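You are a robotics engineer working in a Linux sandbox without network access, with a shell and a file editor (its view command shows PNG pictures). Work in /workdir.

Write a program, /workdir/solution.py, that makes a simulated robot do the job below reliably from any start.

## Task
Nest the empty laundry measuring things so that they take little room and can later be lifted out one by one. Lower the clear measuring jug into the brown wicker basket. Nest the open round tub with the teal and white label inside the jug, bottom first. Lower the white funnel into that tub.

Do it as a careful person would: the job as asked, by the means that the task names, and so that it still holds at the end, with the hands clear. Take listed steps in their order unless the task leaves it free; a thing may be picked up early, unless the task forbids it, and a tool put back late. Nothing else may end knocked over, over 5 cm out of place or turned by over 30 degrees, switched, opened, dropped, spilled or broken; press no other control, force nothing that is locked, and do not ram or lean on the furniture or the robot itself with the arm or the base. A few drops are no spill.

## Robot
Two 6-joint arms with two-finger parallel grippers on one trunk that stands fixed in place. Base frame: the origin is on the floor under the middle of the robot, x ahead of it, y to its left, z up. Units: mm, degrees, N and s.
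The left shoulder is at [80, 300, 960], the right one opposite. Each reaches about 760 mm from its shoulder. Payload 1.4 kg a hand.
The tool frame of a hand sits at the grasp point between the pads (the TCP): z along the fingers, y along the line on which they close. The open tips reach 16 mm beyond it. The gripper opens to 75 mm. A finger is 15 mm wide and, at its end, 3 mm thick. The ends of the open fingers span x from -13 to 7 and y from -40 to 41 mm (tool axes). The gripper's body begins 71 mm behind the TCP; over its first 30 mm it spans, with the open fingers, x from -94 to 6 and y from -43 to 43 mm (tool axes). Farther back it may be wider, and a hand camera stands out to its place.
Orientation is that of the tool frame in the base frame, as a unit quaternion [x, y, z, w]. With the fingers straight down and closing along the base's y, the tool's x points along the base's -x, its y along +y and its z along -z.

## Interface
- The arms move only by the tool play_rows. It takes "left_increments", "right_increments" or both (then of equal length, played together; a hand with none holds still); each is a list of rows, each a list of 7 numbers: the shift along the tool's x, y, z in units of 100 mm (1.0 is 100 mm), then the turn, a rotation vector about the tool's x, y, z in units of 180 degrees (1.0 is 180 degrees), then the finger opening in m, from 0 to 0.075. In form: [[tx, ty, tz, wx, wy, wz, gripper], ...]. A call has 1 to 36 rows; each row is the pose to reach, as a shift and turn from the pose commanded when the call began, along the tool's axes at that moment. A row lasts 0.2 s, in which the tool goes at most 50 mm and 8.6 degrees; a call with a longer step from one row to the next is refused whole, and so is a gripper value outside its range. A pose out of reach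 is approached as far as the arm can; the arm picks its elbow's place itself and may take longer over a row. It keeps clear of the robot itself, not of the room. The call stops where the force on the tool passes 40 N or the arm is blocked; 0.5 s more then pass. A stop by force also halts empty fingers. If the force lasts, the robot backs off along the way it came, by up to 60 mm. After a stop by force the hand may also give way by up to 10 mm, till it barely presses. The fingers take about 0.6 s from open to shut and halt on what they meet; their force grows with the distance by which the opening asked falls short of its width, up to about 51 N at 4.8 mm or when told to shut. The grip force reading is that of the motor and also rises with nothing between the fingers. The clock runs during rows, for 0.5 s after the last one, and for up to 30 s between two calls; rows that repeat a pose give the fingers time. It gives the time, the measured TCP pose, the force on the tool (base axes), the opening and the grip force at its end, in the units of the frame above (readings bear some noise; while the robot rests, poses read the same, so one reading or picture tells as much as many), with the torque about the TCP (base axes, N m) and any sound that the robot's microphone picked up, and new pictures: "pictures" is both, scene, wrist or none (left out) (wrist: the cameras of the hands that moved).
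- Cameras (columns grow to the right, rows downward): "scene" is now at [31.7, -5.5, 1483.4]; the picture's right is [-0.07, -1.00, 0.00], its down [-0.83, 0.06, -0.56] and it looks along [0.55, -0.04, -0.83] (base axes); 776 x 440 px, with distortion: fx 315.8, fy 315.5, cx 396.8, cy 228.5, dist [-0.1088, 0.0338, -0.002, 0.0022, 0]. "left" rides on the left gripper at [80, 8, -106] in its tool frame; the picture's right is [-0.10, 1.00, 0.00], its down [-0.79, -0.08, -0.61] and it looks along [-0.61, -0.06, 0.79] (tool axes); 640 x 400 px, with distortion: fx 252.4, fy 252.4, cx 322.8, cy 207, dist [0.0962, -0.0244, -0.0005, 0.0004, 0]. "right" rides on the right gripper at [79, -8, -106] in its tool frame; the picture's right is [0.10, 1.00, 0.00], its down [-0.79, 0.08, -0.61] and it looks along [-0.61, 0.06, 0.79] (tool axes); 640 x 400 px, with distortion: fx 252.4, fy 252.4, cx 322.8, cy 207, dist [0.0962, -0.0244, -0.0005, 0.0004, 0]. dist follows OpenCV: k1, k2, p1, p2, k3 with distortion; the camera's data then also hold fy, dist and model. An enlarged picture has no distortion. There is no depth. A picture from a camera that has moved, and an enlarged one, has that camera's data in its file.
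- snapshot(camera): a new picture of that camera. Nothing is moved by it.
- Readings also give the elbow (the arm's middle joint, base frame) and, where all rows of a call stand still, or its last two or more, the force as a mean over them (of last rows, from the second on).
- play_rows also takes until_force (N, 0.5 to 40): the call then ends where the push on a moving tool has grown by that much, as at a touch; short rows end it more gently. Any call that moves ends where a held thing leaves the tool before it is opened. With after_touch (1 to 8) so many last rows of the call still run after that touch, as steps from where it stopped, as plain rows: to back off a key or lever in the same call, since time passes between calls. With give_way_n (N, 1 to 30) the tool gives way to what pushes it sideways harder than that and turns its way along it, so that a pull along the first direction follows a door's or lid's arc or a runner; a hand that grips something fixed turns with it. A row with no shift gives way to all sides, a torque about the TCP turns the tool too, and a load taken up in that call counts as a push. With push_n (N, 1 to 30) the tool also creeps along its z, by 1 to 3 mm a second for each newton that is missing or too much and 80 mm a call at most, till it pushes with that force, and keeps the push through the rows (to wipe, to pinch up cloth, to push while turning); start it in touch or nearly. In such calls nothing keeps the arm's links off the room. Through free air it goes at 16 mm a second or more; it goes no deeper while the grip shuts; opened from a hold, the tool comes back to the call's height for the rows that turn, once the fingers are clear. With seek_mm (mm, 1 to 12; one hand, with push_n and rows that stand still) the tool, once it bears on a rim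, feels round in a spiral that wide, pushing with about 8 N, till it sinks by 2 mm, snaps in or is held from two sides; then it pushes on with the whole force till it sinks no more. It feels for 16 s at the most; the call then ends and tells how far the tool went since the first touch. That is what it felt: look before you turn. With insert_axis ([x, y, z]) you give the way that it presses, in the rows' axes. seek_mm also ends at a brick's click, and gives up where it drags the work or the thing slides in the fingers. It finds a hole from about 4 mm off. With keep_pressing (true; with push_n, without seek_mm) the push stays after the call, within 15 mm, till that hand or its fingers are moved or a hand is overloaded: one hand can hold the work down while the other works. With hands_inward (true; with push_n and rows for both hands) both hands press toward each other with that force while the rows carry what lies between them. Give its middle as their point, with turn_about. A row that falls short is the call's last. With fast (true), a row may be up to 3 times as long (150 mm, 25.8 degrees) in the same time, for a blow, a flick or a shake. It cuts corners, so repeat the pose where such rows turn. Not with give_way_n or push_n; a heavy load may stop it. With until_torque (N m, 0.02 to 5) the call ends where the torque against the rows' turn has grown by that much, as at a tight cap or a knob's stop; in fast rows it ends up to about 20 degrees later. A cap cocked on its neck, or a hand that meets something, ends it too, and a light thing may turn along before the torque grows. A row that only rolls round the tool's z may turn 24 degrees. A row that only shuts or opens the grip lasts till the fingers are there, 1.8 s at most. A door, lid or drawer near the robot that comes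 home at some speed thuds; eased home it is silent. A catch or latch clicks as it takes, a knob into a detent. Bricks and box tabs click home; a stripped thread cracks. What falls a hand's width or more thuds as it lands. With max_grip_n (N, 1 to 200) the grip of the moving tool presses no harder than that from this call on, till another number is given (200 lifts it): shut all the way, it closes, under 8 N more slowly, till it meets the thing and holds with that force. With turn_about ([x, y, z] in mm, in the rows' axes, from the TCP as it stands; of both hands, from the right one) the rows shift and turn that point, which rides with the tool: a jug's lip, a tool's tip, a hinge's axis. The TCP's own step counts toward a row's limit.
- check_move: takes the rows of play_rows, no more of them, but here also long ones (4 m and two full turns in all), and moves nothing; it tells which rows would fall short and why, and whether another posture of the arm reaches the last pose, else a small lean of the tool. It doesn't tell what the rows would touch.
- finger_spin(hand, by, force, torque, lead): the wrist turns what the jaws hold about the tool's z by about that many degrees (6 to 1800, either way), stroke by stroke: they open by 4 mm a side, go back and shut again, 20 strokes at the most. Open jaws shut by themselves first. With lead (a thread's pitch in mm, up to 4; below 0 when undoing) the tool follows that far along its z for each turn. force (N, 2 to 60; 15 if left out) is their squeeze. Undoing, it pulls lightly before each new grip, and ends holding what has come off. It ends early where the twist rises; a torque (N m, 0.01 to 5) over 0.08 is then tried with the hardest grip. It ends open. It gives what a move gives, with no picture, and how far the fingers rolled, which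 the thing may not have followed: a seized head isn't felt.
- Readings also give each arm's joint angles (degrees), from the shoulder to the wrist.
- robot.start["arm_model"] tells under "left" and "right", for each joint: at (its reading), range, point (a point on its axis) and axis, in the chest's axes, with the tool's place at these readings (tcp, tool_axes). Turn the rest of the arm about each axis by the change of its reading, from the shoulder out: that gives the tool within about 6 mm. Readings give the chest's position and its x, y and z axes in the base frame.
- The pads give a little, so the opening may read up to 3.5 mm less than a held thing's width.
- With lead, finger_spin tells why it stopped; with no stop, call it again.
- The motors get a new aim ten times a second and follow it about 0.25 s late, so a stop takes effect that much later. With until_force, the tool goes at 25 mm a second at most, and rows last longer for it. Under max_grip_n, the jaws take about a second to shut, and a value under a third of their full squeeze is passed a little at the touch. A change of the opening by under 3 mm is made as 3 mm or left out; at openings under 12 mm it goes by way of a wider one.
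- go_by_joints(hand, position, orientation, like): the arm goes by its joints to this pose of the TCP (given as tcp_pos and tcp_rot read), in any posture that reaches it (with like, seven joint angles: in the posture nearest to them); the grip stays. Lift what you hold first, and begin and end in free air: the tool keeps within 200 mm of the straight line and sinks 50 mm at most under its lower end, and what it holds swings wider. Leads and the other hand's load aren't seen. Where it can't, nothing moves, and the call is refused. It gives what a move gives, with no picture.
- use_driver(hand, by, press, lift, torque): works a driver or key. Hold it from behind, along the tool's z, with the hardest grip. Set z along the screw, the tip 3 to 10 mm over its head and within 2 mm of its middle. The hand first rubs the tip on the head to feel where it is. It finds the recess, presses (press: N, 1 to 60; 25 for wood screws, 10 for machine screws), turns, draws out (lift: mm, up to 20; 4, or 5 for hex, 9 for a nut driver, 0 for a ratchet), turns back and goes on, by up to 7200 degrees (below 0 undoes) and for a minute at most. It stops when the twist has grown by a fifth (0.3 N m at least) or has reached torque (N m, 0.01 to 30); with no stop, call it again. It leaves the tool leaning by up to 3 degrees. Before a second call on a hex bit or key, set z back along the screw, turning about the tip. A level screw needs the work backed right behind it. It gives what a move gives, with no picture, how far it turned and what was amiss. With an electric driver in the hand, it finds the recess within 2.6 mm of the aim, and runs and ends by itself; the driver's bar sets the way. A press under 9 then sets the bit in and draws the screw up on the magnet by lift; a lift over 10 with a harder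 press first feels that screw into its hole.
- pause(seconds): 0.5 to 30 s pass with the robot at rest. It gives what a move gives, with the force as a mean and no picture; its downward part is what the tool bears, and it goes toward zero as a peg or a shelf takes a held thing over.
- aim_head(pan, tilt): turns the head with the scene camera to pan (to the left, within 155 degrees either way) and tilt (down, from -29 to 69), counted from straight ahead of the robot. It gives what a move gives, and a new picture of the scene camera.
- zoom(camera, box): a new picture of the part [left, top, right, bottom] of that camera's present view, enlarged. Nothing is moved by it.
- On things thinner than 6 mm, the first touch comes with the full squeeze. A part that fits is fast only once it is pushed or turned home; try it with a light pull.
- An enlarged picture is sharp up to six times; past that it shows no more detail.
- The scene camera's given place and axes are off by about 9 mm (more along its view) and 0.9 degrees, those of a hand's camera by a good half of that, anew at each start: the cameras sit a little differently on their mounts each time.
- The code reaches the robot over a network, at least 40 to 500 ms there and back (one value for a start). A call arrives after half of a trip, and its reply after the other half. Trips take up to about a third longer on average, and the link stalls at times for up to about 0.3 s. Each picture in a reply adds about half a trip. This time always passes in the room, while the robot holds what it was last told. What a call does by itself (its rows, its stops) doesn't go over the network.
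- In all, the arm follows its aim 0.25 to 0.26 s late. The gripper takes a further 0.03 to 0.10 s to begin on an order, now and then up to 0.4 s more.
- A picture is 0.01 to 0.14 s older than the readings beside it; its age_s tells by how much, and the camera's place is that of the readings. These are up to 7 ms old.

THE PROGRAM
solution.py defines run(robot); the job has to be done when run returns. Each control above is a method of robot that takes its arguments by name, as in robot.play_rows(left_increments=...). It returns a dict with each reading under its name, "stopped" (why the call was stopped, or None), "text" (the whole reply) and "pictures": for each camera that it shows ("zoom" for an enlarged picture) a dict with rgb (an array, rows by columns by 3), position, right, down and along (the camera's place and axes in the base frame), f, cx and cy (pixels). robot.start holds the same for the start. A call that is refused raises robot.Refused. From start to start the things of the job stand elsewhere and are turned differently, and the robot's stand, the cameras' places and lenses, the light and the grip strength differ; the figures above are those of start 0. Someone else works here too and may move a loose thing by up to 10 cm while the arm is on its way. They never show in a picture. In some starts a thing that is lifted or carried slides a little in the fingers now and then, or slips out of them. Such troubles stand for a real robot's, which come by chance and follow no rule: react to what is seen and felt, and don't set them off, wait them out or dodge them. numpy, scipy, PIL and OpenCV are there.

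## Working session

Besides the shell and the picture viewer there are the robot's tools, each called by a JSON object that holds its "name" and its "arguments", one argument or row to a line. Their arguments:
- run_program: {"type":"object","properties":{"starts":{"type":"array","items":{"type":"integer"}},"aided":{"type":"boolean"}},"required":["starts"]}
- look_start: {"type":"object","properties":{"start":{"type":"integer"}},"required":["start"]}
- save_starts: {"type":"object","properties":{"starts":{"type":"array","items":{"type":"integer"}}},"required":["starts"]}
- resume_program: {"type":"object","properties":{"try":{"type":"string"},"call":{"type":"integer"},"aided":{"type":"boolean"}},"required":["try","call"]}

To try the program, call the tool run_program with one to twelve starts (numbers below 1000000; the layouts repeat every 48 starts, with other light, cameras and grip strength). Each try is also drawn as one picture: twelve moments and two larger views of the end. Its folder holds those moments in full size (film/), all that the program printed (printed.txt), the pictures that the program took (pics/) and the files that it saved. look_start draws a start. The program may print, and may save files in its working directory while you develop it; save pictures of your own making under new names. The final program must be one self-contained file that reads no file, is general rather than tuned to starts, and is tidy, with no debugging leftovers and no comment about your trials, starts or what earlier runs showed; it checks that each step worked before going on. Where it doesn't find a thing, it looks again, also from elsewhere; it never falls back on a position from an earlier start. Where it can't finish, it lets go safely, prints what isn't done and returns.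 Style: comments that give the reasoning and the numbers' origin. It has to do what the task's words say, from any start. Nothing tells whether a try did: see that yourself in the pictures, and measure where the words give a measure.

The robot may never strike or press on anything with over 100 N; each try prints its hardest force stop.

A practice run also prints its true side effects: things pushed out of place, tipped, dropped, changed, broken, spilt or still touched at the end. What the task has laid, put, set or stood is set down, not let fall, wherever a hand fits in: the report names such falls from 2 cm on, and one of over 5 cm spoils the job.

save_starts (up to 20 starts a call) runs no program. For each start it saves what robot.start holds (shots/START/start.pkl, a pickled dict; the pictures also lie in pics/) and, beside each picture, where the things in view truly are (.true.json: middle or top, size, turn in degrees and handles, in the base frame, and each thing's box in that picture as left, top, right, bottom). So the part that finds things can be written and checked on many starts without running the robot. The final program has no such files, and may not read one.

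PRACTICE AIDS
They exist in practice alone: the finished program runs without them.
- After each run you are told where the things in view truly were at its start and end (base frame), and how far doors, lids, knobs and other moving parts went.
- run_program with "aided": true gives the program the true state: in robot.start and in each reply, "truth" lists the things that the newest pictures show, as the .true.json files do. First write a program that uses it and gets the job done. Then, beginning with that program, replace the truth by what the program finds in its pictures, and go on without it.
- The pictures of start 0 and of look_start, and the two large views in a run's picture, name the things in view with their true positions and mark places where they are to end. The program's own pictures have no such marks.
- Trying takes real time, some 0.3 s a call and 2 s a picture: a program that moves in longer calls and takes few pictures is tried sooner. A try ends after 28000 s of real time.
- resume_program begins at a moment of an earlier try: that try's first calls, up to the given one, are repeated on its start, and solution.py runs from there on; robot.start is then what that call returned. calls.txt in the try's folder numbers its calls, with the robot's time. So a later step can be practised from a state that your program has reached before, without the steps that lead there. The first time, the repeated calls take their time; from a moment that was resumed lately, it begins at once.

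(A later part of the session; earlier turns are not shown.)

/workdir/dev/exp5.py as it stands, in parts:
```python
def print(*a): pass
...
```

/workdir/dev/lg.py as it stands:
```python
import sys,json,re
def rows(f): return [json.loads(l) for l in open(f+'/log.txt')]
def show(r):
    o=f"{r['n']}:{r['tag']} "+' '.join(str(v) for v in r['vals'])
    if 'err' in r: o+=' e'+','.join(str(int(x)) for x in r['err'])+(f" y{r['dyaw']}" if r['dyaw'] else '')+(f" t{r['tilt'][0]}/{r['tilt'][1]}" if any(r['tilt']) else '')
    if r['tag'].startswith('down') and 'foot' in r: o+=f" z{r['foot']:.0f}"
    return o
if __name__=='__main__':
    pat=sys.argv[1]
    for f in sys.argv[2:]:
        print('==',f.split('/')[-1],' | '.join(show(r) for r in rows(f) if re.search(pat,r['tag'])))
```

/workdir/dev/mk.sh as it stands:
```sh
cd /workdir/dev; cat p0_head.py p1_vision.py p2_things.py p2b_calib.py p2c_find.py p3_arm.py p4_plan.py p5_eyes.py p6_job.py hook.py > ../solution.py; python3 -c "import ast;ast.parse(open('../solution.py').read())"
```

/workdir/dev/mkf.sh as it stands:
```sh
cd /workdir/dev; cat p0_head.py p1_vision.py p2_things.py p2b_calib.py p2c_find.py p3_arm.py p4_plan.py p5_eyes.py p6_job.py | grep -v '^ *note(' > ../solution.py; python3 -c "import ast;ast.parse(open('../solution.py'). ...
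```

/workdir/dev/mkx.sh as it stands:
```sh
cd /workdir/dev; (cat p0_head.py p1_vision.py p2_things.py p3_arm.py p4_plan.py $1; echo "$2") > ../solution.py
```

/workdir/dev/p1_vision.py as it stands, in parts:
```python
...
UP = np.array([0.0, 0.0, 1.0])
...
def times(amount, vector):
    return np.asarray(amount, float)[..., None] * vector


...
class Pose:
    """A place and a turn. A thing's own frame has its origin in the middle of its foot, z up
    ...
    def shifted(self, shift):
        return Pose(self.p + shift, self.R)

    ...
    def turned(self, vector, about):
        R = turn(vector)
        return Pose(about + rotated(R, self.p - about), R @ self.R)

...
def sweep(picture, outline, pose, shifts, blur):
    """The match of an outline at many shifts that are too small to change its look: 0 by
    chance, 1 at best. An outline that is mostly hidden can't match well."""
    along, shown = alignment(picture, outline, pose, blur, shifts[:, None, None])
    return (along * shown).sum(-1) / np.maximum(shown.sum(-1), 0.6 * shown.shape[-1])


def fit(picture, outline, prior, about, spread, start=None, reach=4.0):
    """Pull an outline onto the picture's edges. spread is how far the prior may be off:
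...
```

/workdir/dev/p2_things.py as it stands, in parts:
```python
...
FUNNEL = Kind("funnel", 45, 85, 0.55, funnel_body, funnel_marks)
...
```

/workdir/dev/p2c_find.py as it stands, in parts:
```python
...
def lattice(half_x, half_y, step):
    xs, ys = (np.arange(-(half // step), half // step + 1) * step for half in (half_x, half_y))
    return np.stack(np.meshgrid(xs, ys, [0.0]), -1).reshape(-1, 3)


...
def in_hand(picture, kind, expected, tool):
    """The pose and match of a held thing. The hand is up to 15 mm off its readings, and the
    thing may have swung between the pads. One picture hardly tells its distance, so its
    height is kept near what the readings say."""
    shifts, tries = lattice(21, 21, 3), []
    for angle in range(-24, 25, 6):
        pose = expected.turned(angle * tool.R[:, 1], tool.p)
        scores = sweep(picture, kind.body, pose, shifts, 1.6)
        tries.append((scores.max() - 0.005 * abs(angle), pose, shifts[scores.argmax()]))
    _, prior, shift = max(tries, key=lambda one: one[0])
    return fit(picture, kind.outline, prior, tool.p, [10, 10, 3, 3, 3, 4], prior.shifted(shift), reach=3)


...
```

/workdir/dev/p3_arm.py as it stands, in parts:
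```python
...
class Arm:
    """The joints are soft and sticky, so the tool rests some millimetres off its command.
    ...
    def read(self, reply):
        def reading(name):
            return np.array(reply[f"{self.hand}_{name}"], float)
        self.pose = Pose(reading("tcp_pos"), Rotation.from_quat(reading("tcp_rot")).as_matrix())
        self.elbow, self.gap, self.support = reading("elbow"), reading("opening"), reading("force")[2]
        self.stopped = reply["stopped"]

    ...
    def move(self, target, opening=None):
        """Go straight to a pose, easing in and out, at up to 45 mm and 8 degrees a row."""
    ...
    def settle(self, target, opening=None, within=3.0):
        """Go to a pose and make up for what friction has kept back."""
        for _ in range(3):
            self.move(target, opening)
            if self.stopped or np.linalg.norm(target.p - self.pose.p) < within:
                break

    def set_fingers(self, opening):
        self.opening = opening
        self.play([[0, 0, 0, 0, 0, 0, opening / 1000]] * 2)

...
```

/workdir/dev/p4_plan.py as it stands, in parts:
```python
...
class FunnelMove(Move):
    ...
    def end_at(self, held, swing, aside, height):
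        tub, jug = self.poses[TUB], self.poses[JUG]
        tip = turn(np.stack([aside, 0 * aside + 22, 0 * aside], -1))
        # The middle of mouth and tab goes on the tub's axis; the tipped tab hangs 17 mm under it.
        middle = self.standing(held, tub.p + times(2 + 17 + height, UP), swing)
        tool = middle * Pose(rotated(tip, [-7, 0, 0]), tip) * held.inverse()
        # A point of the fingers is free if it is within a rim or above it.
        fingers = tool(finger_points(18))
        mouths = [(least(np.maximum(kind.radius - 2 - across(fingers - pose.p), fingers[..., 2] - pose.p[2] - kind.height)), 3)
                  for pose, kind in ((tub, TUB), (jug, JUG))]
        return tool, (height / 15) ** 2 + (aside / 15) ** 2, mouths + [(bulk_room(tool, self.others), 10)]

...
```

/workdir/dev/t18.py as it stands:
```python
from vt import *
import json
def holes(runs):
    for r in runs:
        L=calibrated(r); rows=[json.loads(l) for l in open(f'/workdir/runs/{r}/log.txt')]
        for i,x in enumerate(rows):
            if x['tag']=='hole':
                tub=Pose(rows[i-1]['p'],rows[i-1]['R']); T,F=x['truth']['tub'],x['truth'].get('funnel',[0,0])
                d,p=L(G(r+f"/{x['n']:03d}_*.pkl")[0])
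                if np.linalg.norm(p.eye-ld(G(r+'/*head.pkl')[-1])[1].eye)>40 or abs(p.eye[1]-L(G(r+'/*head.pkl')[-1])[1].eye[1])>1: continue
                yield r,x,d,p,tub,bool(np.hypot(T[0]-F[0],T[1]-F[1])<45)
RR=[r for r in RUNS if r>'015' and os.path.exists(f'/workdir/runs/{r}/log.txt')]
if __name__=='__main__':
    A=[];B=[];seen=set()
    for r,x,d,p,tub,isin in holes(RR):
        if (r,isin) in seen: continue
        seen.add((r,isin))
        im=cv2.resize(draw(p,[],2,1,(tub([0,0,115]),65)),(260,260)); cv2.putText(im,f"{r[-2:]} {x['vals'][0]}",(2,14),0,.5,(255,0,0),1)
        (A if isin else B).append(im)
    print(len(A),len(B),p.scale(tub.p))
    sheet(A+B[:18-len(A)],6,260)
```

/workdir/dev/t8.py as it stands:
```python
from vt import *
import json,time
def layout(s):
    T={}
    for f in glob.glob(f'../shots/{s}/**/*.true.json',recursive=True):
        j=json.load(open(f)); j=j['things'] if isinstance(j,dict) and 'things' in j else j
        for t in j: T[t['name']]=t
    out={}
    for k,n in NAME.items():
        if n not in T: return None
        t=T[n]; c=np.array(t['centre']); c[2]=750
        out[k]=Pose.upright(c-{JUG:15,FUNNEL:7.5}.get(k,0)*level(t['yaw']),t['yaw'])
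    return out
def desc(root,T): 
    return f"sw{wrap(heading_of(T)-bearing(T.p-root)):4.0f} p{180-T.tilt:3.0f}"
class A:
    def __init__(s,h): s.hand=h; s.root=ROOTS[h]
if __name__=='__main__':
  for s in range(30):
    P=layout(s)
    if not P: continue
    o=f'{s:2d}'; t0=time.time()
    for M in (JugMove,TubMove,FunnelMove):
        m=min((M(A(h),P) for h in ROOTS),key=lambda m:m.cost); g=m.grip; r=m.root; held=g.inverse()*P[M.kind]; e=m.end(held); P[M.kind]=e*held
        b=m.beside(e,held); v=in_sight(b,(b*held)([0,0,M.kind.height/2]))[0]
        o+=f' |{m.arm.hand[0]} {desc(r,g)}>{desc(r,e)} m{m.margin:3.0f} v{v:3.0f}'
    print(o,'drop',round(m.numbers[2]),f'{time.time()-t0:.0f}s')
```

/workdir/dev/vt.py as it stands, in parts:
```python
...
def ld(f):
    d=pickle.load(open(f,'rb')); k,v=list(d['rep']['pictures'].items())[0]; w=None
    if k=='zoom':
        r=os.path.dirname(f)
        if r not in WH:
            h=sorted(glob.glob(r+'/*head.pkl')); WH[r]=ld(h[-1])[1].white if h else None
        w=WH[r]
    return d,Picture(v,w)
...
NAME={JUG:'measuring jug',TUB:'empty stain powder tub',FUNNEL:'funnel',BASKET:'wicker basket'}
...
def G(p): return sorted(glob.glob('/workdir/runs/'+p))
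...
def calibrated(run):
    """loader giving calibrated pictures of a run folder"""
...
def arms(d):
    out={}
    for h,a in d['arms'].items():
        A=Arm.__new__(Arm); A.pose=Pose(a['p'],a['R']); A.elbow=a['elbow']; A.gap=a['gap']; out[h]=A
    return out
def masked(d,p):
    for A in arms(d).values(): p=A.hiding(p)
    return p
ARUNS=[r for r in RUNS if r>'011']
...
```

```bash
cd /workdir/dev; sed -i "s#'/\*head.pkl'#'/[0-9][0-9][0-9]_head.pkl'#g" vt.py t18.py t21.py; rm -f ../runs/01[4-9]_*/cal.npy; ls ../runs/010_start0 ../runs/013_start51 | grep head | tr '\n' ' '; cat > t13.py <<'E'
from vt import *
from lg import rows
from multiprocessing import Pool
def ih(picture,kind,expected,tool,pen,sz,st,yaw):
    shifts = lattice(21, 21, 3); tries = []
    for angle in range(-24, 25, 6):
        pose = expected.turned(angle * tool.R[:, 1], tool.p)
        scores = sweep(picture, kind.body, pose, shifts, 1.6)
        tries.append((scores.max() - pen * abs(angle), pose, shifts[scores.argmax()],angle))
    _, prior, shift,angle = max(tries, key=lambda one: one[0])
    return fit(picture, kind.outline, prior, tool.p, [10, 10, sz, st, st, yaw], prior.shifted(shift),reach=3)+(angle,)
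V=[(.005,3,3,4),(.012,3,3,4),(.012,3,1.5,2),(.012,2,1,1.5),(.012,3,.5,1)]
def one(r):
    K=FUNNEL; out=[]
    for e in [x for x in rows('../runs/'+r) if x['tag']=='expected '+K.name]:
        d,p=calibrated(r)(G(r+f"/{e['n']:03d}_*.pkl")[0]); p=masked(d,p); E=Pose(e['p'],e['R']); tool=arms(d)['right' if K is FUNNEL else 'left'].pose; t=d['truth'][NAME[K]]
        o=f"{r[-3:]} {np.array(e['err'],int)} t{E.tilt-t['tilt']:.0f}"; row=[e['err']+[E.tilt-t['tilt']]]
        for v in V:
            Q,m,a=ih(p,K,E,tool,*v); er=Q([7.5*(K is FUNNEL),0,K.height/2])-t['centre']; row.append([*er,Q.tilt-t['tilt']])
            o+=f" |{np.hypot(*er[:2]):.0f} t{Q.tilt-t['tilt']:.0f} a{a} {m:.2f}"
        out.append((o,row))
    return out
if __name__=='__main__':
  with Pool(2) as P: R=[x for y in P.map(one,[r for r in ARUNS if r>'015']) for x in y]
  for o,_ in R: print(o)
  S=np.array([r for _,r in R]); print(np.sqrt((S**2).mean(0)).round(1).tolist())
E
OMP_NUM_THREADS=1 python3 t13.py
```

```text
001_head.pkl 002_head.pkl 003_head.pkl 004_head.pkl 005_head.pkl 001_head.pkl 002_head.pkl 003_head.pkl 004_head.pkl t54 [ 7  6 -3] t0 |2 t0 a0 0.72 |2 t0 a0 0.72 |2 t-0 a0 0.72 |1 t0 a0 0.73 |2 t0 a0 0.72
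t55 [ 0  1 -2] t0 |2 t1 a0 0.67 |2 t1 a0 0.67 |2 t0 a0 0.67 |1 t0 a0 0.66 |2 t0 a0 0.66
t57 [ 0 -2  1] t-1 |2 t1 a0 0.59 |2 t1 a0 0.59 |2 t0 a0 0.59 |2 t0 a0 0.59 |2 t-0 a0 0.58
t57 [ 6 -8 -4] t-4 |5 t-3 a0 0.58 |5 t-3 a0 0.58 |7 t-4 a0 0.57 |7 t-4 a0 0.57 |8 t-4 a0 0.58
t59 [ 3 -3  3] t-0 |3 t1 a0 0.61 |3 t1 a0 0.61 |3 t-0 a0 0.61 |3 t-0 a0 0.60 |3 t-0 a0 0.60
t60 [1 1 0] t-0 |4 t1 a0 0.80 |4 t1 a0 0.80 |4 t1 a0 0.80 |3 t1 a0 0.79 |4 t0 a0 0.80
t61 [-2 -4  3] t-2 |3 t0 a0 0.59 |3 t0 a0 0.59 |3 t-1 a0 0.56 |3 t-1 a0 0.54 |3 t-2 a0 0.56
t64 [0 0 3] t-0 |2 t0 a0 0.67 |2 t0 a0 0.67 |2 t0 a0 0.68 |3 t0 a0 0.67 |2 t-0 a0 0.69
t65 [ 1  2 -1] t-1 |2 t-0 a0 0.64 |2 t-0 a0 0.64 |2 t-0 a0 0.64 |2 t-0 a0 0.62 |2 t-0 a0 0.60
t67 [ 1 -1  1] t1 |2 t1 a0 0.66 |2 t1 a0 0.66 |2 t1 a0 0.67 |2 t1 a0 0.67 |2 t1 a0 0.67
t54 [ 5  5 -2] t2 |2 t1 a0 0.69 |2 t1 a0 0.69 |2 t1 a0 0.68 |2 t1 a0 0.68 |2 t1 a0 0.68
t55 [-2  1 -2] t1 |3 t0 a0 0.68 |3 t0 a0 0.68 |3 t0 a0 0.67 |3 t1 a0 0.66 |3 t1 a0 0.66
t62 [-7 -1  1] t-1 |3 t0 a0 0.71 |3 t0 a0 0.71 |3 t-0 a0 0.71 |3 t-0 a0 0.69 |3 t-1 a0 0.70
t64 [ 2 -1  4] t0 |1 t0 a0 0.66 |1 t0 a0 0.66 |1 t0 a0 0.66 |2 t0 a0 0.66 |1 t0 a0 0.67
t70 [ 2 -7  5] t0 |2 t1 a0 0.71 |2 t1 a0 0.71 |2 t1 a0 0.71 |3 t1 a0 0.69 |2 t0 a0 0.71
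t71 [ 0 -7  3] t0 |3 t-0 a0 0.66 |3 t-0 a0 0.66 |3 t-0 a0 0.66 |4 t0 a0 0.65 |3 t0 a0 0.65
t72 [-3 -3  5] t-1 |1 t0 a0 0.69 |1 t0 a0 0.69 |1 t0 a0 0.69 |1 t-0 a0 0.65 |2 t-1 a0 0.63
t74 [-1  2  2] t1 |5 t4 a6 0.51 |3 t2 a0 0.50 |3 t2 a0 0.50 |4 t2 a0 0.49 |2 t2 a0 0.47
101 [ 5 -7  1] t2 |1 t1 a0 0.53 |1 t1 a0 0.53 |1 t1 a0 0.53 |1 t2 a0 0.52 |1 t2 a0 0.54
102 [ 8  9 -3] t1 |5 t0 a0 0.78 |5 t0 a0 0.78 |4 t0 a0 0.78 |4 t0 a0 0.78 |4 t1 a0 0.77
102 [ 6 -3 -6] t-0 |6 t-0 a0 0.77 |6 t-0 a0 0.77 |6 t-0 a0 0.77 |6 t-0 a0 0.77 |6 t-0 a0 0.77
107 [ 3 -2  3] t-1 |1 t-0 a0 0.56 |1 t-0 a0 0.56 |2 t-0 a0 0.55 |2 t-1 a0 0.55 |2 t-1 a0 0.55
114 [ 0 12  6] t4 |2 t2 a0 0.43 |2 t2 a0 0.43 |1 t2 a0 0.43 |4 t2 a0 0.39 |2 t3 a0 0.42
119 [ 0 -3  3] t1 |2 t1 a6 0.55 |2 t0 a0 0.52 |1 t1 a0 0.51 |2 t1 a0 0.51 |1 t1 a0 0.53
t77 [ 2  3 -3] t2 |4 t0 a0 0.64 |4 t0 a0 0.64 |3 t0 a0 0.66 |3 t1 a0 0.64 |3 t1 a0 0.65
t99 [5 8 3] t2 |6 t7 a12 0.51 |3 t3 a0 0.49 |3 t3 a0 0.58 |3 t3 a0 0.58 |2 t3 a0 0.58
[[3.7, 5.0, 3.2, 1.5], [2.4, 2.0, 3.1, 1.8], [2.2, 1.8, 3.0, 1.1], [2.2, 2.0, 3.0, 1.2], [2.4, 2.0, 2.7, 1.3], [2.0, 2.2, 3.0, 1.4]]
```

```bash
cd /workdir/dev; python3 - <<'E'
s=open('p2c_find.py').read()
s=s.replace("scores.max() - 0.005 * abs(angle)","scores.max() - 0.01 * abs(angle)").replace("[10, 10, 3, 3, 3, 4]","[10, 10, 3, 2, 2, 3]")
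open('p2c_find.py','w').write(s)
s=open('p4_plan.py').read()
s=s.replace("0 * aside + 22","0 * aside + 24").replace("hangs 17 mm under it","hangs 18 mm under it").replace("times(2 + 17 + height","times(2 + 18 + height")
open('p4_plan.py','w').write(s)
E
OMP_NUM_THREADS=1 python3 t8.py | awk '{printf "%s:%s ", $1, $(NF-1)}'; python3 lg.py 'down (tub|jug)' ../runs/019_*
```

```text
0:29 1:15 2:2 3:37 4:15 5:17 6:5 7:3 8:1 9:15 10:33 11:15 12:1 13:23 14:2 16:6 17:4 18:40 19:30 22:6 23:28 24:3 25:30 26:15 27:22 28:9 29:33 == 019_start101 15:down jug 0.6 -2.23 0.71 18.71 e-9,-13,-4 y7 t1/7 z749 | 26:down tub 1.12 8.43 e1,-1,-1 z779
== 019_start102 15:down jug 7.1 -17.97 -32.17 17.2 e1,-3,3 y-1 t2/6 z752 | 26:down tub -1.51 0.08 e0,-1,1 z774
== 019_start106 
== 019_start107 15:down jug 2.5 3.08 -75.1 19.87 e-3,0,1 y4 t1/1 z757 | 33:down tub 0.92 2.52 e2,1,-2 z779
== 019_start114 15:down jug 6.0 -27.79 -58.31 32.3 e-2,12,2 y-7 t1/4 z756 | 26:down tub 5.54 18.38 e3,-2,-2 t1/1 z783
== 019_start119 15:down jug 1.9 -10.88 -44.43 17.83 e1,-4,0 y1 t1/2 z757 | 26:down tub 1.67 11.32 e3,-4,0 t0/1 z778
== 019_start77 15:down jug 2.0 0.37 -34.58 16.38 e0,-2,-2 t1/4 z754 | 26:down tub 1.3 2.69 e3,-1,0 z779
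== 019_start99 15:down jug 3.6 43.76 -80.9 3.06 e-1,14,2 y12 t1/1 z757 | 26:down tub 0.24 8.69 e3,-1,-1 z778
```

```bash
cd /workdir/dev; sed -i 's/0 \* aside + 24/0 * aside + 22/; s/hangs 18 mm under it/hangs 17 mm under it/; s/times(2 + 18 + height/times(2 + 17 + height/' p4_plan.py; sh mk.sh
```

```text
(no output)
```

{"name": "run_program", "arguments": {
  "starts": [106,96,97,98,100,104,116,123,124,147],
  "aided": true
}}

```text
start 106: the program ran to its end; ended at 300 s after 195 calls; force stops 0; side effects: none; picture: runs/020_start106/film.png
truly, at the start (base frame, mm): measuring jug middle [508.0, -282.0, 822.0], turned 165.0 degrees; wicker basket middle [500.0, 50.0, 815.0], turned -90.0 degrees; empty stain powder tub middle [476.0, 365.0, 813.0], turned -118.0 degrees; funnel middle [551.0, -526.0, 792.0], turned 143.0 degrees; top left built-in cupboard drawer middle [559.0, 363.0, 556.0], slid to 0.0 (shut 0.0, open 353.0)
truly, at the end (base frame, mm): measuring jug middle [478.0, 15.0, 830.0], turned -127.0 degrees; wicker basket middle [500.0, 50.0, 815.0], turned -90.0 degrees; empty stain powder tub middle [487.0, 28.0, 825.0], turned -153.0 degrees; funnel middle [476.0, 23.0, 821.0], turned -159.0 degrees
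truly, parts that move: top left built-in cupboard drawer slides from 0 (shut) to 353 (open) mm: 0 at the start, 0 to 0 on the way, 0 at the end; work light rocker turns from -7 (shut) to 7 (open) degrees: 7 at the start, 7 to 7 on the way, 7 at the end; top right built-in cupboard drawer slides from 0 (shut) to 353 (open) mm: 0 at the start, 0 to 0 on the way, 0 at the end
Looking again: the jug has slipped out of the fingers.

start 96: the program ran to its end; ended at 182 s after 93 calls; force stops 0; side effects: measuring jug was dropped, not set down; picture: runs/020_start96/film.png
truly, at the start (base frame, mm): measuring jug middle [464.0, -292.0, 822.0], turned 149.0 degrees; wicker basket middle [467.0, 22.0, 815.0], turned 96.0 degrees; empty stain powder tub middle [513.0, 313.0, 813.0], turned -12.0 degrees; funnel middle [579.0, -550.0, 792.0], turned 86.0 degrees; top left built-in cupboard drawer middle [559.0, 313.0, 556.0], slid to 0.0 (shut 0.0, open 353.0)
truly, at the end (base frame, mm): wicker basket middle [467.0, 22.0, 815.0], turned 96.0 degrees; empty stain powder tub middle [513.0, 313.0, 813.0], turned -12.0 degrees; funnel middle [579.0, -550.0, 792.0], turned 86.0 degrees
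truly, parts that move: top left built-in cupboard drawer slides from 0 (shut) to 353 (open) mm: 0 at the start, 0 to 0 on the way, 0 at the end; work light rocker turns from -7 (shut) to 7 (open) degrees: 7 at the start, 7 to 7 on the way, 7 at the end
Looking again: the jug has slipped out of the fingers.
Looking again: the jug has slipped out of the fingers.
Giving up: the jug can't be found.
Not done: the jug is not seen in the basket.
Not done: the tub is not seen in the jug.
Not done: the funnel is not seen in the tub.

start 97: the program ran to its end; ended at 233 s after 170 calls; force stops 0; side effects: none; picture: runs/020_start97/film.png
truly, at the start (base frame, mm): measuring jug middle [496.0, -316.0, 822.0], turned -84.0 degrees; wicker basket middle [500.0, 50.0, 815.0], turned -90.0 degrees; empty stain powder tub middle [572.0, 372.0, 813.0], turned 179.0 degrees; funnel middle [518.0, -516.0, 792.0], turned 79.0 degrees; top left built-in cupboard drawer middle [559.0, 363.0, 556.0], slid to 0.0 (shut 0.0, open 353.0)
truly, at the end (base frame, mm): measuring jug middle [504.0, -12.0, 830.0], turned -44.0 degrees; wicker basket middle [500.0, 50.0, 815.0], turned -90.0 degrees; empty stain powder tub middle [493.0, 0.0, 825.0], turned 135.0 degrees; funnel middle [500.0, 12.0, 821.0], turned 81.0 degrees
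truly, parts that move: top left built-in cupboard drawer slides from 0 (shut) to 353 (open) mm: 0 at the start, 0 to 0 on the way, 0 at the end; work light rocker turns from -7 (shut) to 7 (open) degrees: 7 at the start, 7 to 7 on the way, 7 at the end; top right built-in cupboard drawer slides from 0 (shut) to 353 (open) mm: 0 at the start, 0 to 0 on the way, 0 at the end

start 98: the program ran to its end; ended at 277 s after 188 calls; force stops 0; side effects: none; picture: runs/020_start98/film.png
truly, at the start (base frame, mm): measuring jug middle [463.0, -282.0, 822.0], turned 162.0 degrees; wicker basket middle [432.0, 13.0, 815.0], turned -83.0 degrees; empty stain powder tub middle [441.0, 421.0, 813.0], turned 178.0 degrees; funnel middle [473.0, -542.0, 792.0], turned 6.0 degrees; top left built-in cupboard drawer middle [509.0, 363.0, 556.0], slid to 0.0 (shut 0.0, open 353.0)
truly, at the end (base frame, mm): measuring jug middle [446.0, -5.0, 830.0], turned -135.0 degrees; wicker basket middle [432.0, 13.0, 815.0], turned -83.0 degrees; empty stain powder tub middle [458.0, 6.0, 825.0], turned 124.0 degrees; funnel middle [467.0, 14.0, 821.0], turned 50.0 degrees
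truly, parts that move: top left built-in cupboard drawer slides from 0 (shut) to 353 (open) mm: 0 at the start, 0 to 0 on the way, 0 at the end; work light rocker turns from -7 (shut) to 7 (open) degrees: 7 at the start, 7 to 7 on the way, 7 at the end; top right built-in cupboard drawer slides from 0 (shut) to 353 (open) mm: 0 at the start, 0 to 0 on the way, 0 at the end
Looking again: the jug is no longer where it was seen.

start 100: the program ran to its end; ended at 304 s after 186 calls; force stops 0; side effects: none; picture: runs/020_start100/film.png
truly, at the start (base frame, mm): measuring jug middle [512.0, -282.0, 822.0], turned -4.0 degrees; wicker basket middle [550.0, 0.0, 815.0], turned -90.0 degrees; empty stain powder tub middle [616.0, 273.0, 813.0], turned -106.0 degrees; funnel middle [455.0, -475.0, 792.0], turned -90.0 degrees; top left built-in cupboard drawer middle [609.0, 313.0, 556.0], slid to 0.0 (shut 0.0, open 353.0)
truly, at the end (base frame, mm): measuring jug middle [547.0, -17.0, 830.0], turned -6.0 degrees; wicker basket middle [550.0, 0.0, 815.0], turned -90.0 degrees; empty stain powder tub middle [534.0, -16.0, 825.0], turned -142.0 degrees; funnel middle [544.0, -25.0, 821.0], turned -59.0 degrees
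truly, parts that move: top left built-in cupboard drawer slides from 0 (shut) to 353 (open) mm: 0 at the start, 0 to 0 on the way, 0 at the end; work light rocker turns from -7 (shut) to 7 (open) degrees: 7 at the start, 7 to 7 on the way, 7 at the end; lower floor light rocker turns from -7 (shut) to 7 (open) degrees: 7 at the start, 7 to 7 on the way, 7 at the end

start 104: the program ran to its end; ended at 307 s after 177 calls; force stops 0; side effects: none; picture: runs/020_start104/film.png
truly, at the start (base frame, mm): measuring jug middle [504.0, -291.0, 822.0], turned 104.0 degrees; wicker basket middle [500.0, 0.0, 815.0], turned -90.0 degrees; empty stain powder tub middle [532.0, 356.0, 813.0], turned -62.0 degrees; funnel middle [507.0, -570.0, 792.0], turned -1.0 degrees; top left built-in cupboard drawer middle [559.0, 313.0, 556.0], slid to 0.0 (shut 0.0, open 353.0)
truly, at the end (base frame, mm): measuring jug middle [493.0, 12.0, 830.0], turned 124.0 degrees; wicker basket middle [500.0, 0.0, 815.0], turned -90.0 degrees; empty stain powder tub middle [503.0, 1.0, 825.0], turned -105.0 degrees; funnel middle [510.0, 11.0, 821.0], turned 57.0 degrees
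truly, parts that move: top left built-in cupboard drawer slides from 0 (shut) to 353 (open) mm: 0 at the start, 0 to 0 on the way, 0 at the end; work light rocker turns from -7 (shut) to 7 (open) degrees: 7 at the start, 7 to 7 on the way, 7 at the end; top right built-in cupboard drawer slides from 0 (shut) to 353 (open) mm: 0 at the start, 0 to 0 on the way, 0 at the end

start 116: the program ran to its end; ended at 271 s after 171 calls; force stops 0; side effects: none; picture: runs/020_start116/film.png
truly, at the start (base frame, mm): measuring jug middle [495.0, -275.0, 822.0], turned -16.0 degrees; wicker basket middle [550.0, 0.0, 815.0], turned -90.0 degrees; empty stain powder tub middle [524.0, 316.0, 813.0], turned -148.0 degrees; funnel middle [509.0, -462.0, 792.0], turned 140.0 degrees; top left built-in cupboard drawer middle [609.0, 313.0, 556.0], slid to 0.0 (shut 0.0, open 353.0)
truly, at the end (base frame, mm): measuring jug middle [555.0, -18.0, 830.0], turned -17.0 degrees; wicker basket middle [550.0, 0.0, 815.0], turned -90.0 degrees; empty stain powder tub middle [541.0, -13.0, 825.0], turned -173.0 degrees; funnel middle [533.0, -24.0, 821.0], turned -143.0 degrees
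truly, parts that move: top left built-in cupboard drawer slides from 0 (shut) to 353 (open) mm: 0 at the start, 0 to 0 on the way, 0 at the end; work light rocker turns from -7 (shut) to 7 (open) degrees: 7 at the start, 7 to 7 on the way, 7 at the end; lower floor light rocker turns from -7 (shut) to 7 (open) degrees: 7 at the start, 7 to 7 on the way, 7 at the end; right built-in cupboard door turns from 0 (shut) to 108 (open) degrees: 0 at the start, 0 to 0 on the way, 0 at the end

start 123: the program ran to its end; ended at 328 s after 228 calls; force stops 1, the hardest at 40 N; side effects: none; picture: runs/020_start123/film.png
truly, at the start (base frame, mm): measuring jug middle [509.0, -131.0, 822.0], turned 16.0 degrees; wicker basket middle [478.0, 181.0, 815.0], turned -83.0 degrees; empty stain powder tub middle [429.0, 486.0, 813.0], turned -156.0 degrees; funnel middle [495.0, -443.0, 792.0], turned -5.0 degrees; top left built-in cupboard drawer middle [559.0, 463.0, 556.0], slid to 0.0 (shut 0.0, open 353.0)
truly, at the end (base frame, mm): measuring jug middle [486.0, 124.0, 830.0], turned 49.0 degrees; wicker basket middle [478.0, 182.0, 815.0], turned -83.0 degrees; empty stain powder tub middle [478.0, 113.0, 825.0], turned 165.0 degrees; funnel middle [490.0, 109.0, 821.0], turned -27.0 degrees
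truly, parts that move: top left built-in cupboard drawer slides from 0 (shut) to 353 (open) mm: 0 at the start, 0 to 0 on the way, 0 at the end; work light rocker turns from -7 (shut) to 7 (open) degrees: 7 at the start, 7 to 7 on the way, 7 at the end; top right built-in cupboard drawer slides from 0 (shut) to 353 (open) mm: 0 at the start, 0 to 0 on the way, 0 at the end
Looking again: the right arm was stopped on its way.

start 124: the program ran to its end; ended at 307 s after 210 calls; force stops 0; side effects: peg basket was pushed out of place; picture: runs/020_start124/film.png
truly, at the start (base frame, mm): measuring jug middle [532.0, -380.0, 822.0], turned -141.0 degrees; wicker basket middle [550.0, 0.0, 815.0], turned -90.0 degrees; empty stain powder tub middle [606.0, 273.0, 813.0], turned -127.0 degrees; funnel middle [574.0, -553.0, 792.0], turned 46.0 degrees; top left built-in cupboard drawer middle [609.0, 313.0, 556.0], slid to 0.0 (shut 0.0, open 353.0)
truly, at the end (base frame, mm): measuring jug middle [519.0, -327.0, 830.0], turned -93.0 degrees; wicker basket middle [540.0, -206.0, 815.0], turned -92.0 degrees; empty stain powder tub middle [610.0, 340.0, 813.0], turned -128.0 degrees; funnel middle [574.0, -553.0, 792.0], turned 46.0 degrees
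truly, parts that move: top left built-in cupboard drawer slides from 0 (shut) to 353 (open) mm: 0 at the start, 0 to 0 on the way, 0 at the end; work light rocker turns from -7 (shut) to 7 (open) degrees: 7 at the start, 7 to 7 on the way, 7 at the end; lower floor light rocker turns from -7 (shut) to 7 (open) degrees: 7 at the start, 7 to 7 on the way, 7 at the end
Looking again: the jug does not go into the basket.
Looking again: no hand can get at the tub.
Looking again: no hand can get at the tub.
Looking again: no hand can get at the tub.
Looking again: no hand can get at the tub.
Looking again: no hand can get at the tub.
Looking again: no hand can get at the tub.
Looking again: no hand can get at the tub.
Looking again: no hand can get at the tub.
Not done: the tub is not seen in the jug.
Not done: the funnel is not seen in the tub.

start 147: the program ran to its end; ended at 240 s after 140 calls; force stops 0; side effects: none; picture: runs/020_start147/film.png
truly, at the start (base frame, mm): measuring jug middle [597.0, -131.0, 822.0], turned 92.0 degrees; wicker basket middle [550.0, 200.0, 815.0], turned -90.0 degrees; empty stain powder tub middle [454.0, 466.0, 813.0], turned -92.0 degrees; funnel middle [488.0, -382.0, 792.0], turned 29.0 degrees
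truly, at the end (base frame, mm): measuring jug middle [543.0, 126.0, 830.0], turned 92.0 degrees; wicker basket middle [550.0, 200.0, 815.0], turned -90.0 degrees; funnel middle [488.0, -382.0, 792.0], turned 29.0 degrees
truly, parts that move: work light rocker turns from -7 (shut) to 7 (open) degrees: 7 at the start, 7 to 7 on the way, 7 at the end; top left built-in cupboard drawer slides from 0 (shut) to 353 (open) mm: 0 at the start, 0 to 0 on the way, 0 at the end
Looking again: the tub has slipped out of the fingers.
Looking again: the tub has slipped out of the fingers.
Giving up: the tub can't be found.
Not done: the tub is not seen in the jug.
Not done: the funnel is not seen in the tub.
```

```bash
cd /workdir/dev; python3 an.py ../runs/020_*; for s in 96 106 147; do python3 lg.py 'plan|grip|SETB|STOP|over|down|counter (jug|tub)' ../runs/020_start$s | cut -c1-1100; done; grep -n "" ../runs/020_start96/moves.txt | sed -n 5,60p | cut -c1-130
```

```text
020_start106 12:STOP stopped in row 5 (right hand): the held thing left t | 12:SETBACK the jug has slipped out of the fingers
020_start116 26:down tub 10.01 12.25 e-5,1,7 t1/5 z775
020_start123 12:STOP stopped in row 3 (right hand): the force on the tool | 12:SETBACK the right arm was stopped on its way
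020_start124 15:down jug 27.4 1.24 -0.77 19.82 e-9,-5,23 y9 t1/6 z751 | 23:down jug 27.2 -19.92 -40.1 22.73 e-10,4,25 y9 t2/2 z756 | 28:down jug 23.9 9.07 -13.08 19.71 e-3,-5,21 y9 t1/2 z757 | 30:SETBACK the jug does not go into the basket | 36:SETBACK no hand can get at the tub | 42:SETBACK no hand can get at the tub | 48:SETBACK no hand can get at the tub | 54:SETBACK no hand can get at the tub | 60:SETBACK no hand can get at the tub | 66:SETBACK no hand can get at the tub | 72:SETBACK no hand can get at the tub | 78:SETBACK no hand can get at the tub
020_start147 22:STOP stopped in row 6 (left hand): the held thing left th | 22:SETBACK the tub has slipped out of the fingers | 29:STOP stopped in row 5 (left hand): the held thing left th | 29:SETBACK the tub has slipped out of the fingers | 58:SETBACK the tub can't be found
020_start96 12:STOP stopped in row 7 (right hand): the held thing left t | 12:SETBACK the jug has slipped out of the fingers | 20:STOP stopped in row 1 (right hand): the held thing left t | 20:SETBACK the jug has slipped out of the fingers | 54:SETBACK the jug can't be found
020_start98 12:SETBACK the jug is no longer where it was seen
along here n7 0.34..0.55; along there n7 0.72..0.82; basket true n58 0.84..0.99; counter funnel false n3 0.13..0.34; counter funnel true n46 0.65..0.83; counter jug false n8 0.13..0.29; counter jug true n14 0.45..0.75; counter tub false n10 0.06..0.31; counter tub true n35 0.67..0.89; down funnel fall n7 0..42; down funnel short n7 -8.04..2.81; down jug fall n11 -6..1; down jug short n11 0.5..27.4; down tub fall n7 12..20; down tub short n7 -1.74..10.01; gap cup n22 3..7.1; gap funnel n7 13.9..16.7; held funnel n8 0.4..0.78; held funnel err n8 1.4..6.2; held tub n7 0.81..0.93; held tub err n7 1.4..3.5; hole False n7 0.23..0.35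; hole True n7 0.65..0.89; loose funnel false n7 0.15..0.28; nested jug false n26 0.12..0.3; nested jug true n32 0.25..0.74; nested tub false n44 0.07..0.44; nested tub true n14 0.73..0.85; over funnel err n7 0..4.1; over jug err n11 0..12.2; over tub err n7 2..5.1; unmoved basket moved n1 0.49..0.49; unmoved basket true n11 0.99..1; unmoved funnel true n7 0.78..0.95; unmoved jug moved n1 0.09..0.09; unmoved jug true n20 0.87..1; unmoved tub true n16 0.93..1.03
== 020_start96 9:counter tub 0.84 0.72 e-1,-1,-1 | 11:counter jug 0.69 0.61 e0,-2,1 | 11:plan right 31.94 19.45 -39.86 -17.38 -12.23 | 12:grip -0.8 3.6 | 12:STOP stopped in row 7 (right hand): the held thing left the tool; the commanded pose is now the measured one | 12:SETBACK the jug has slipped out of the fingers | 17:counter tub 0.84 0.72 e-1,-1,-1 | 19:counter jug 0.73 0.63 e0,-2,1 y1 | 19:plan right 38.86 24.65 9.06 -17.71 -2.5 | 20:grip 1.3 4.3 | 20:STOP stopped in row 1 (right hand): the held thing left the tool; the commanded pose is now the measured one | 20:SETBACK the jug has slipped out of the fingers | 25:counter tub 0.84 0.73 e-1,-1,-1 | 27:counter jug 0.28 0.34 e914,739,774 y124 t0/86 | 28:counter jug 0.29 0.31 e914,739,774 y125 t0/86 | 33:counter tub 0.86 0.74 e0,-1,-1 | 35:counter jug 0.29 0.33 e917,758,775 y66 t0/86 | 36:counter jug 0.29 0.32 e913,745,775 y122 t0/86 | 41:counter tub 0.84 0.76 e-1,0,-1 | 43:counter jug 0.28 0.31 e914,734,774 y126 t0/86 | 44:counter jug 0.27 0.3 e1270,68,775 y61 t0/86 | 49:counter tub 0.28 0.51 e173,-545,0 | 50:counter tub 0.09 0.51 
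== 020_start106 9:counter tub 0.71 0.62 e0,0,-1 | 11:counter jug 0.52 0.56 e-1,-3,1 y-2 | 11:plan right 41.42 24.06 6.81 -34.57 16.47 | 12:grip 1.6 4.6 | 12:STOP stopped in row 5 (right hand): the held thing left the tool; the commanded pose is now the measured one | 12:SETBACK the jug has slipped out of the fingers | 17:counter tub 0.71 0.62 e0,0,-1 | 19:counter jug 0.45 0.47 e1,-3,1 y1 | 19:plan right 41.03 24.97 3.81 -29.23 15.57 | 20:grip -0.1 4.3 | 22:over jug 0.0 e0,-1,2 y3 t0/1 | 23:down jug 2.9 3.81 -29.23 15.57 e-1,-4,0 y6 t1/2 z755 | 28:counter tub 0.71 0.62 e0,0,-1 | 29:plan left 34.78 24.82 6.92 | 30:grip -0.5 3.2 | 33:over tub 0.0 e3,3,2 t1/1 | 34:down tub -1.74 6.92 e3,2,1 z774 | 40:plan right 37.2 2.74 -16.25 -0.48 36.99 | 41:grip -2.7 16.2 | 44:over funnel 0.0 e0,-2,-2 t22/22 | 45:down funnel 2.53 -16.25 -0.48 36.99 e1,-4,-4 t23/23 z806
== 020_start147 9:counter tub 0.67 0.53 e0,-1,-1 | 11:counter jug 0.66 0.53 e0,-1,1 y-1 | 11:plan right 60.08 9.17 43.57 -80.98 3.11 | 12:grip -0.1 7.1 | 14:over jug 0.0 e-3,7,7 y11 t0/5 | 15:down jug 9.5 43.57 -80.98 3.11 e-2,7,4 y10 t1/6 z755 | 20:counter tub 0.67 0.53 e0,-1,-1 | 21:plan left 36.24 24.88 8.54 | 22:grip -1.6 4.8 | 22:STOP stopped in row 6 (left hand): the held thing left the tool; the commanded pose is now the measured one | 22:SETBACK the tub has slipped out of the fingers | 27:counter tub 0.74 0.62 e0,-1,-1 | 28:plan left 36.25 24.79 8.19 | 29:grip -2.1 4.2 | 29:STOP stopped in row 5 (left hand): the held thing left the tool; the commanded pose is now the measured one | 29:SETBACK the tub has slipped out of the fingers | 34:counter tub 0.24 0.29 e366,-847,750 | 35:counter tub 0.22 0.27 e477,-847,749 | 41:counter tub 0.12 0.37 e557,-727,750 | 42:counter tub 0.22 0.26 e206,-572,750 | 48:counter tub 0.3 0.4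 e475,-852,749 | 49:counter tub 0.31 0.32 e363,-851,750 | 55:counter tub 0.06 0.48 e702,-486,749 | 56:counter tub 0.16 0.43 e673,-1001,749 | 58:SETBACK the tub can
5:37.5 r 12 [ 470.8 -361.1 1034. ] Fz -3.9 gap 43.6 None
6:39.3 r 5 [ 479.5 -359.6  940.4] Fz 1.4 gap 43.6 None
7:40.4 r 2 [ 472.7 -358.4  928.9] Fz 2.1 gap 43.6 None
8:41.5 r 2 [ 472.3 -359.3  929.3] Fz -1.8 gap 43.6 None
9:42.9 r 2 [ 476.7 -360.9  928. ] Fz 1.2 gap 43.6 None
10:43.9 r 2 [ 474.2 -360.1  922.1] Fz 1.6 gap 43.6 None
11:45.0 r 2 [ 475.  -359.8  916.4] Fz 1.0 gap 43.6 None
12:46.1 r 2 [ 473.8 -360.2  908. ] Fz 2.8 gap 43.6 None
13:47.2 r 2 [ 474.6 -358.7  900.6] Fz 0.7 gap 43.6 None
14:48.3 r 2 [ 473.7 -360.3  893.1] Fz 2.0 gap 43.6 None
15:49.5 r 2 [ 473.7 -360.3  885.2] Fz 4.4 gap 43.6 None
16:50.8 r 2 [ 473.8 -360.2  884.7] Fz 1.8 gap 3.6 None
17:53.1 r 7 [ 477.1 -361.  1021.1] Fz -0.4 gap 0.0 stopped in row 7 (right hand): the held thing left the tool; the commanded pose
18:54.4 r 2 [ 477.1 -361.  1021.2] Fz 0.1 gap 30.1 None
19:55.5 r 2 [ 477.1 -361.  1021.2] Fz 0.3 gap 30.1 None
20:58.6 r 12 [ 164.3 -425.1  960.5] Fz 1.8 gap 20.0 None
21:79.2 r 11 [ 437.8 -433.5 1032.3] Fz 0.0 gap 43.9 None
22:80.9 r 5 [ 444.4 -435.6  939.6] Fz 1.9 gap 43.9 None
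23:82.0 r 2 [ 442.3 -435.3  934.9] Fz 0.2 gap 43.9 None
24:83.4 r 2 [ 440.1 -434.2  926.3] Fz 2.1 gap 43.9 None
25:84.5 r 2 [ 441.2 -434.8  918.7] Fz 2.1 gap 43.9 None
26:85.5 r 2 [ 441.6 -435.2  911.2] Fz 1.1 gap 43.9 None
27:86.6 r 2 [ 441.1 -434.8  903.2] Fz 2.5 gap 43.9 None
28:87.7 r 2 [ 440.4 -434.4  894. ] Fz 2.4 gap 43.9 None
29:88.8 r 2 [ 442.  -434.8  887.3] Fz 1.5 gap 43.9 None
30:90.2 r 2 [ 441.8 -434.8  886. ] Fz 1.0 gap 4.3 None
31:92.3 r 7 [ 438.7 -432.8 1022.5] Fz -4.8 gap 3.4 None
32:93.4 r 2 [ 439.1 -433.4 1023.9] Fz 0.1 gap 0.0 stopped in row 1 (right hand): the held thing left the tool; the commanded pose 
33:94.7 r 2 [ 438.9 -433.5 1023.9] Fz -1.0 gap 30.1 None
34:95.8 r 2 [ 439.  -433.5 1023.9] Fz -1.1 gap 30.1 None
35:98.6 r 11 [ 165.6 -425.9  959.4] Fz 1.5 gap 20.0 None
36:157.1 l 11 [276.8 300.9 998.7] Fz -3.3 gap 19.6 None
37:160.3 l 11 [165.3 423.2 961.6] Fz 3.4 gap 19.6 None
38:163.2 r 11 [ 276.5 -297.5 1000.7] Fz -2.3 gap 20.0 None
39:166.3 r 11 [ 166.4 -424.3  963.1] Fz 0.7 gap 20.0 None
```

View /workdir/runs/020_start96/film.png

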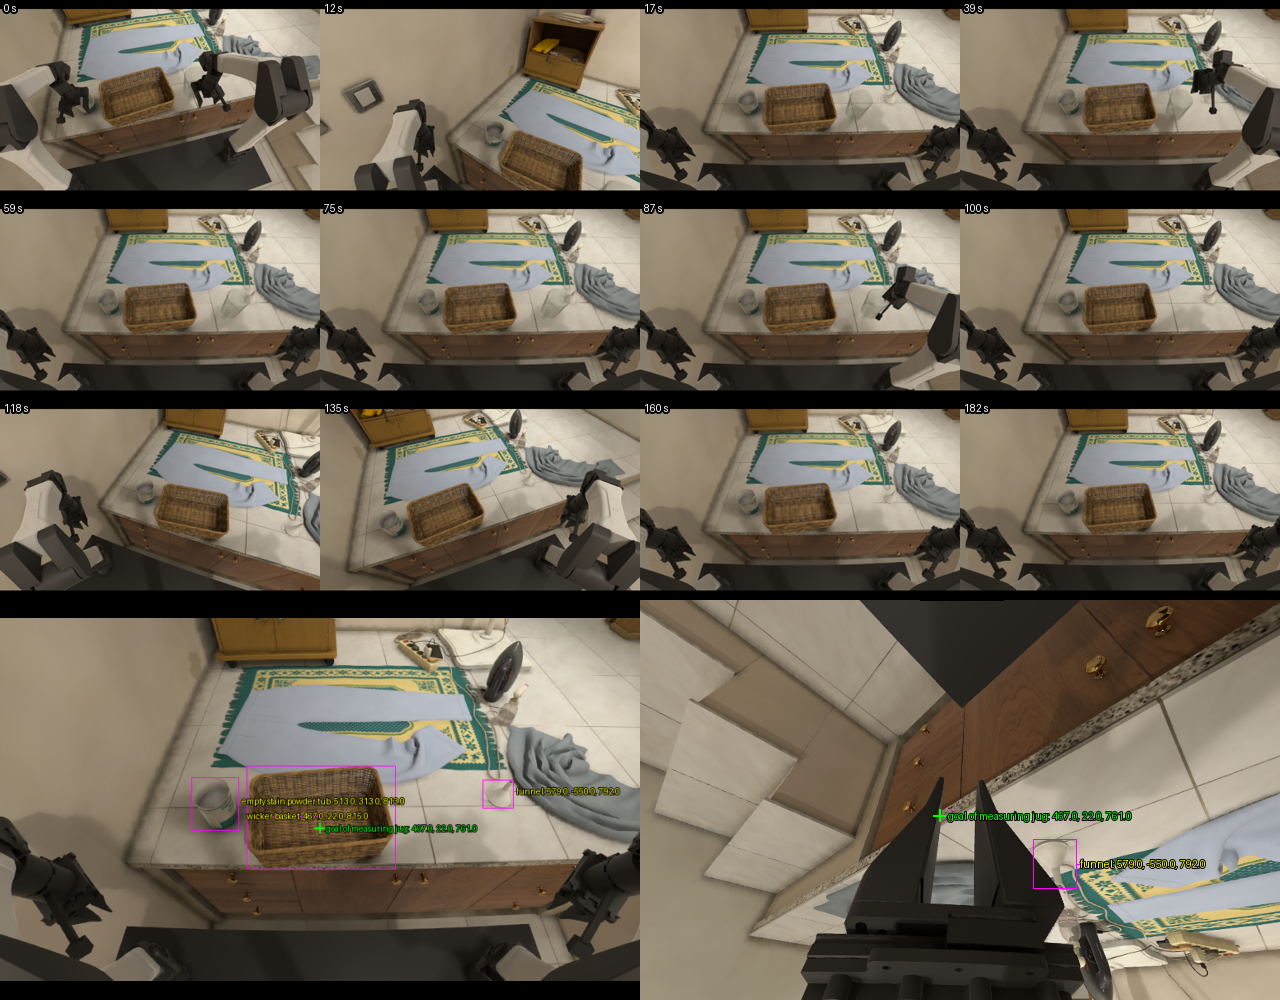

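```bash
cd /workdir/dev; python3 lg.py 'plan|grip|over|down|AGAIN|basket' ../runs/020_start124 | cut -c1-900; sed -n 24,34p ../runs/020_start96/calls.txt | tr '\n' ';'; grep -h "STOP\|stopped" ../runs/020_start{106,147,123}/moves.txt | cut -c1-200; cat > exp6.py <<'E'


def run(robot):
    arm=Arm(robot,HAND); out=[]; H={'jug':72.5,'tub':62.5,'funnel':42.5}[NAME]
    def look(tag):
        rep=robot.snapshot(camera='scene'); t=[t for t in rep['truth'] if NAME in t['name']]
        if t: t=t[0]; out.append(f"{tag} {rep['t']:.0f}s z{arm.pose.p[2]:.0f} rel{t['centre'][2]+H-arm.pose.p[2]:.0f} t{t['tilt']} g{arm.gap} F{rep[HAND+'_gripper_force']:.0f}")
    arm.opening=44
    if DEEP: arm.settle(arm.pose.shifted(-DEEP*UP),within=2)
    arm.set_fingers(0); look('shut'); robot.snapshot(camera=HAND)
    for i,step in enumerate(STEPS):
        if step: arm.move(arm.pose.shifted(step*UP))
        else: robot.pause(seconds=2)
        look(str(i))
        if arm.stopped: break
    robot.snapshot(camera=HAND)
    print(' | '.join(out))
E
sh mkx.sh exp6.py "HAND,NAME,DEEP,STEPS='right','jug',0,[25,15,0,0,15,15,25,25,25,0,0]"
```

```text
== 020_start124 6:basket 0.99 e0,-1,0 | 11:plan right 44.96 16.71 1.24 -0.77 19.82 | 12:grip 0.4 4.4 | 13:unmoved basket 0.99 e0,-1,0 | 14:over jug 0.0 e-11,-4,28 y10 t0/6 | 15:down jug 27.4 1.24 -0.77 19.82 e-9,-5,23 y9 t1/6 z751 | 15:AGAIN 0.0 | 17:basket 0.99 e0,-1,0 | 18:unmoved basket 0.49 e-6,-92,0 y-1 | 18:AGAIN 0.0 | 20:basket 0.99 e0,0,0 | 21:unmoved basket 1.0 e0,-1,0 | 22:over jug 0.0 e-12,2,29 y10 t1/3 | 23:down jug 27.2 -19.92 -40.1 22.73 e-10,4,25 y9 t2/2 z756 | 23:AGAIN 0.0 | 25:basket 0.86 e1,-2,0 | 26:unmoved basket 0.99 e0,-2,0 | 27:over jug 0.0 e-3,-4,25 y10 t0/2 | 28:down jug 23.9 9.07 -13.08 19.71 e-3,-5,21 y9 t1/2 z757 | 28:AGAIN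 0.0 | 30:basket 0.84 e0,-2,0 | 32:basket 0.95 e0,-2,0 | 36:plan left 60.04 -88.34 -29.28 | 38:basket 0.94 e0,-2,0 | 42:plan left 60.04 -88.32 -29.25 | 44:basket 0.94 e0,-2,0 | 48:plan left 60.04 -88.29 -29.26 | 50:basket 0.94 e0,-2,0 | 54:p
24 46.1 s play_rows;25 47.2 s play_rows;26 48.3 s play_rows;27 49.5 s play_rows;28 50.8 s play_rows;29 53.1 s play_rows;30 54.4 s play_rows;31 55.5 s play_rows;32 58.6 s play_rows;33 59.9 s aim_head;34 61.9 s zoom;53.7 r 6 [ 485.3 -336.2 1010.2] Fz 0.2 gap 0.0 stopped in row 5 (right hand): the held thing left the tool; the commanded pose is now the measured one
131.9 l 7 [430.7 510.6 999.6] Fz 0.5 gap 0.0 stopped in row 6 (left hand): the held thing left the tool; the commanded pose is now the measured one
167.4 l 7 [401.5 523.4 982.9] Fz 0.6 gap 0.0 stopped in row 5 (left hand): the held thing left the tool; the commanded pose is now the measured one
59.5 r 3 [ 506.   -21.1 1039.7] Fz 1.3 gap 2.5 stopped in row 3 (right hand): the force on the tool passed its limit at 40 N (the readings are from after the stop); the commanded pose is now the measu
```

{"name": "resume_program", "arguments": {
  "try": "runs/020_start96",
  "call": 27,
  "aided": true
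}}

```text
start 96: the program crashed; ended at 51 s after 2 calls; force stops 0; side effects: measuring jug is still touched; picture: runs/021_start96/film.png
truly, at the start (base frame, mm): measuring jug middle [464.0, -292.0, 822.0], turned 149.0 degrees; wicker basket middle [467.0, 22.0, 815.0], turned 96.0 degrees; empty stain powder tub middle [513.0, 313.0, 813.0], turned -12.0 degrees; funnel middle [579.0, -550.0, 792.0], turned 86.0 degrees; top left built-in cupboard drawer middle [559.0, 313.0, 556.0], slid to 0.0 (shut 0.0, open 353.0)
truly, at the end (base frame, mm): measuring jug middle [466.0, -295.0, 824.0], turned 147.0 degrees; wicker basket middle [467.0, 22.0, 815.0], turned 96.0 degrees; empty stain powder tub middle [513.0, 313.0, 813.0], turned -12.0 degrees; funnel middle [579.0, -550.0, 792.0], turned 86.0 degrees
truly, parts that move: top left built-in cupboard drawer slides from 0 (shut) to 353 (open) mm: 0 at the start, 0 to 0 on the way, 0 at the end
Traceback (most recent call last):
  File "solution.py", line 705, in run
    arm.set_fingers(0); look('shut'); robot.snapshot(camera=HAND)
                        ~~~~^^^^^^^^
  File "solution.py", line 702, in look
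    if t: t=t[0]; out.append(f"{tag} {rep['t']:.0f}s z{arm.pose.p[2]:.0f} rel{t['centre'][2]+H-arm.pose.p[2]:.0f} t{t['tilt']} g{arm.gap} F{rep[HAND+'_gripper_force']:.0f}")
                                      ~~~^^^^^
KeyError: 't'
```

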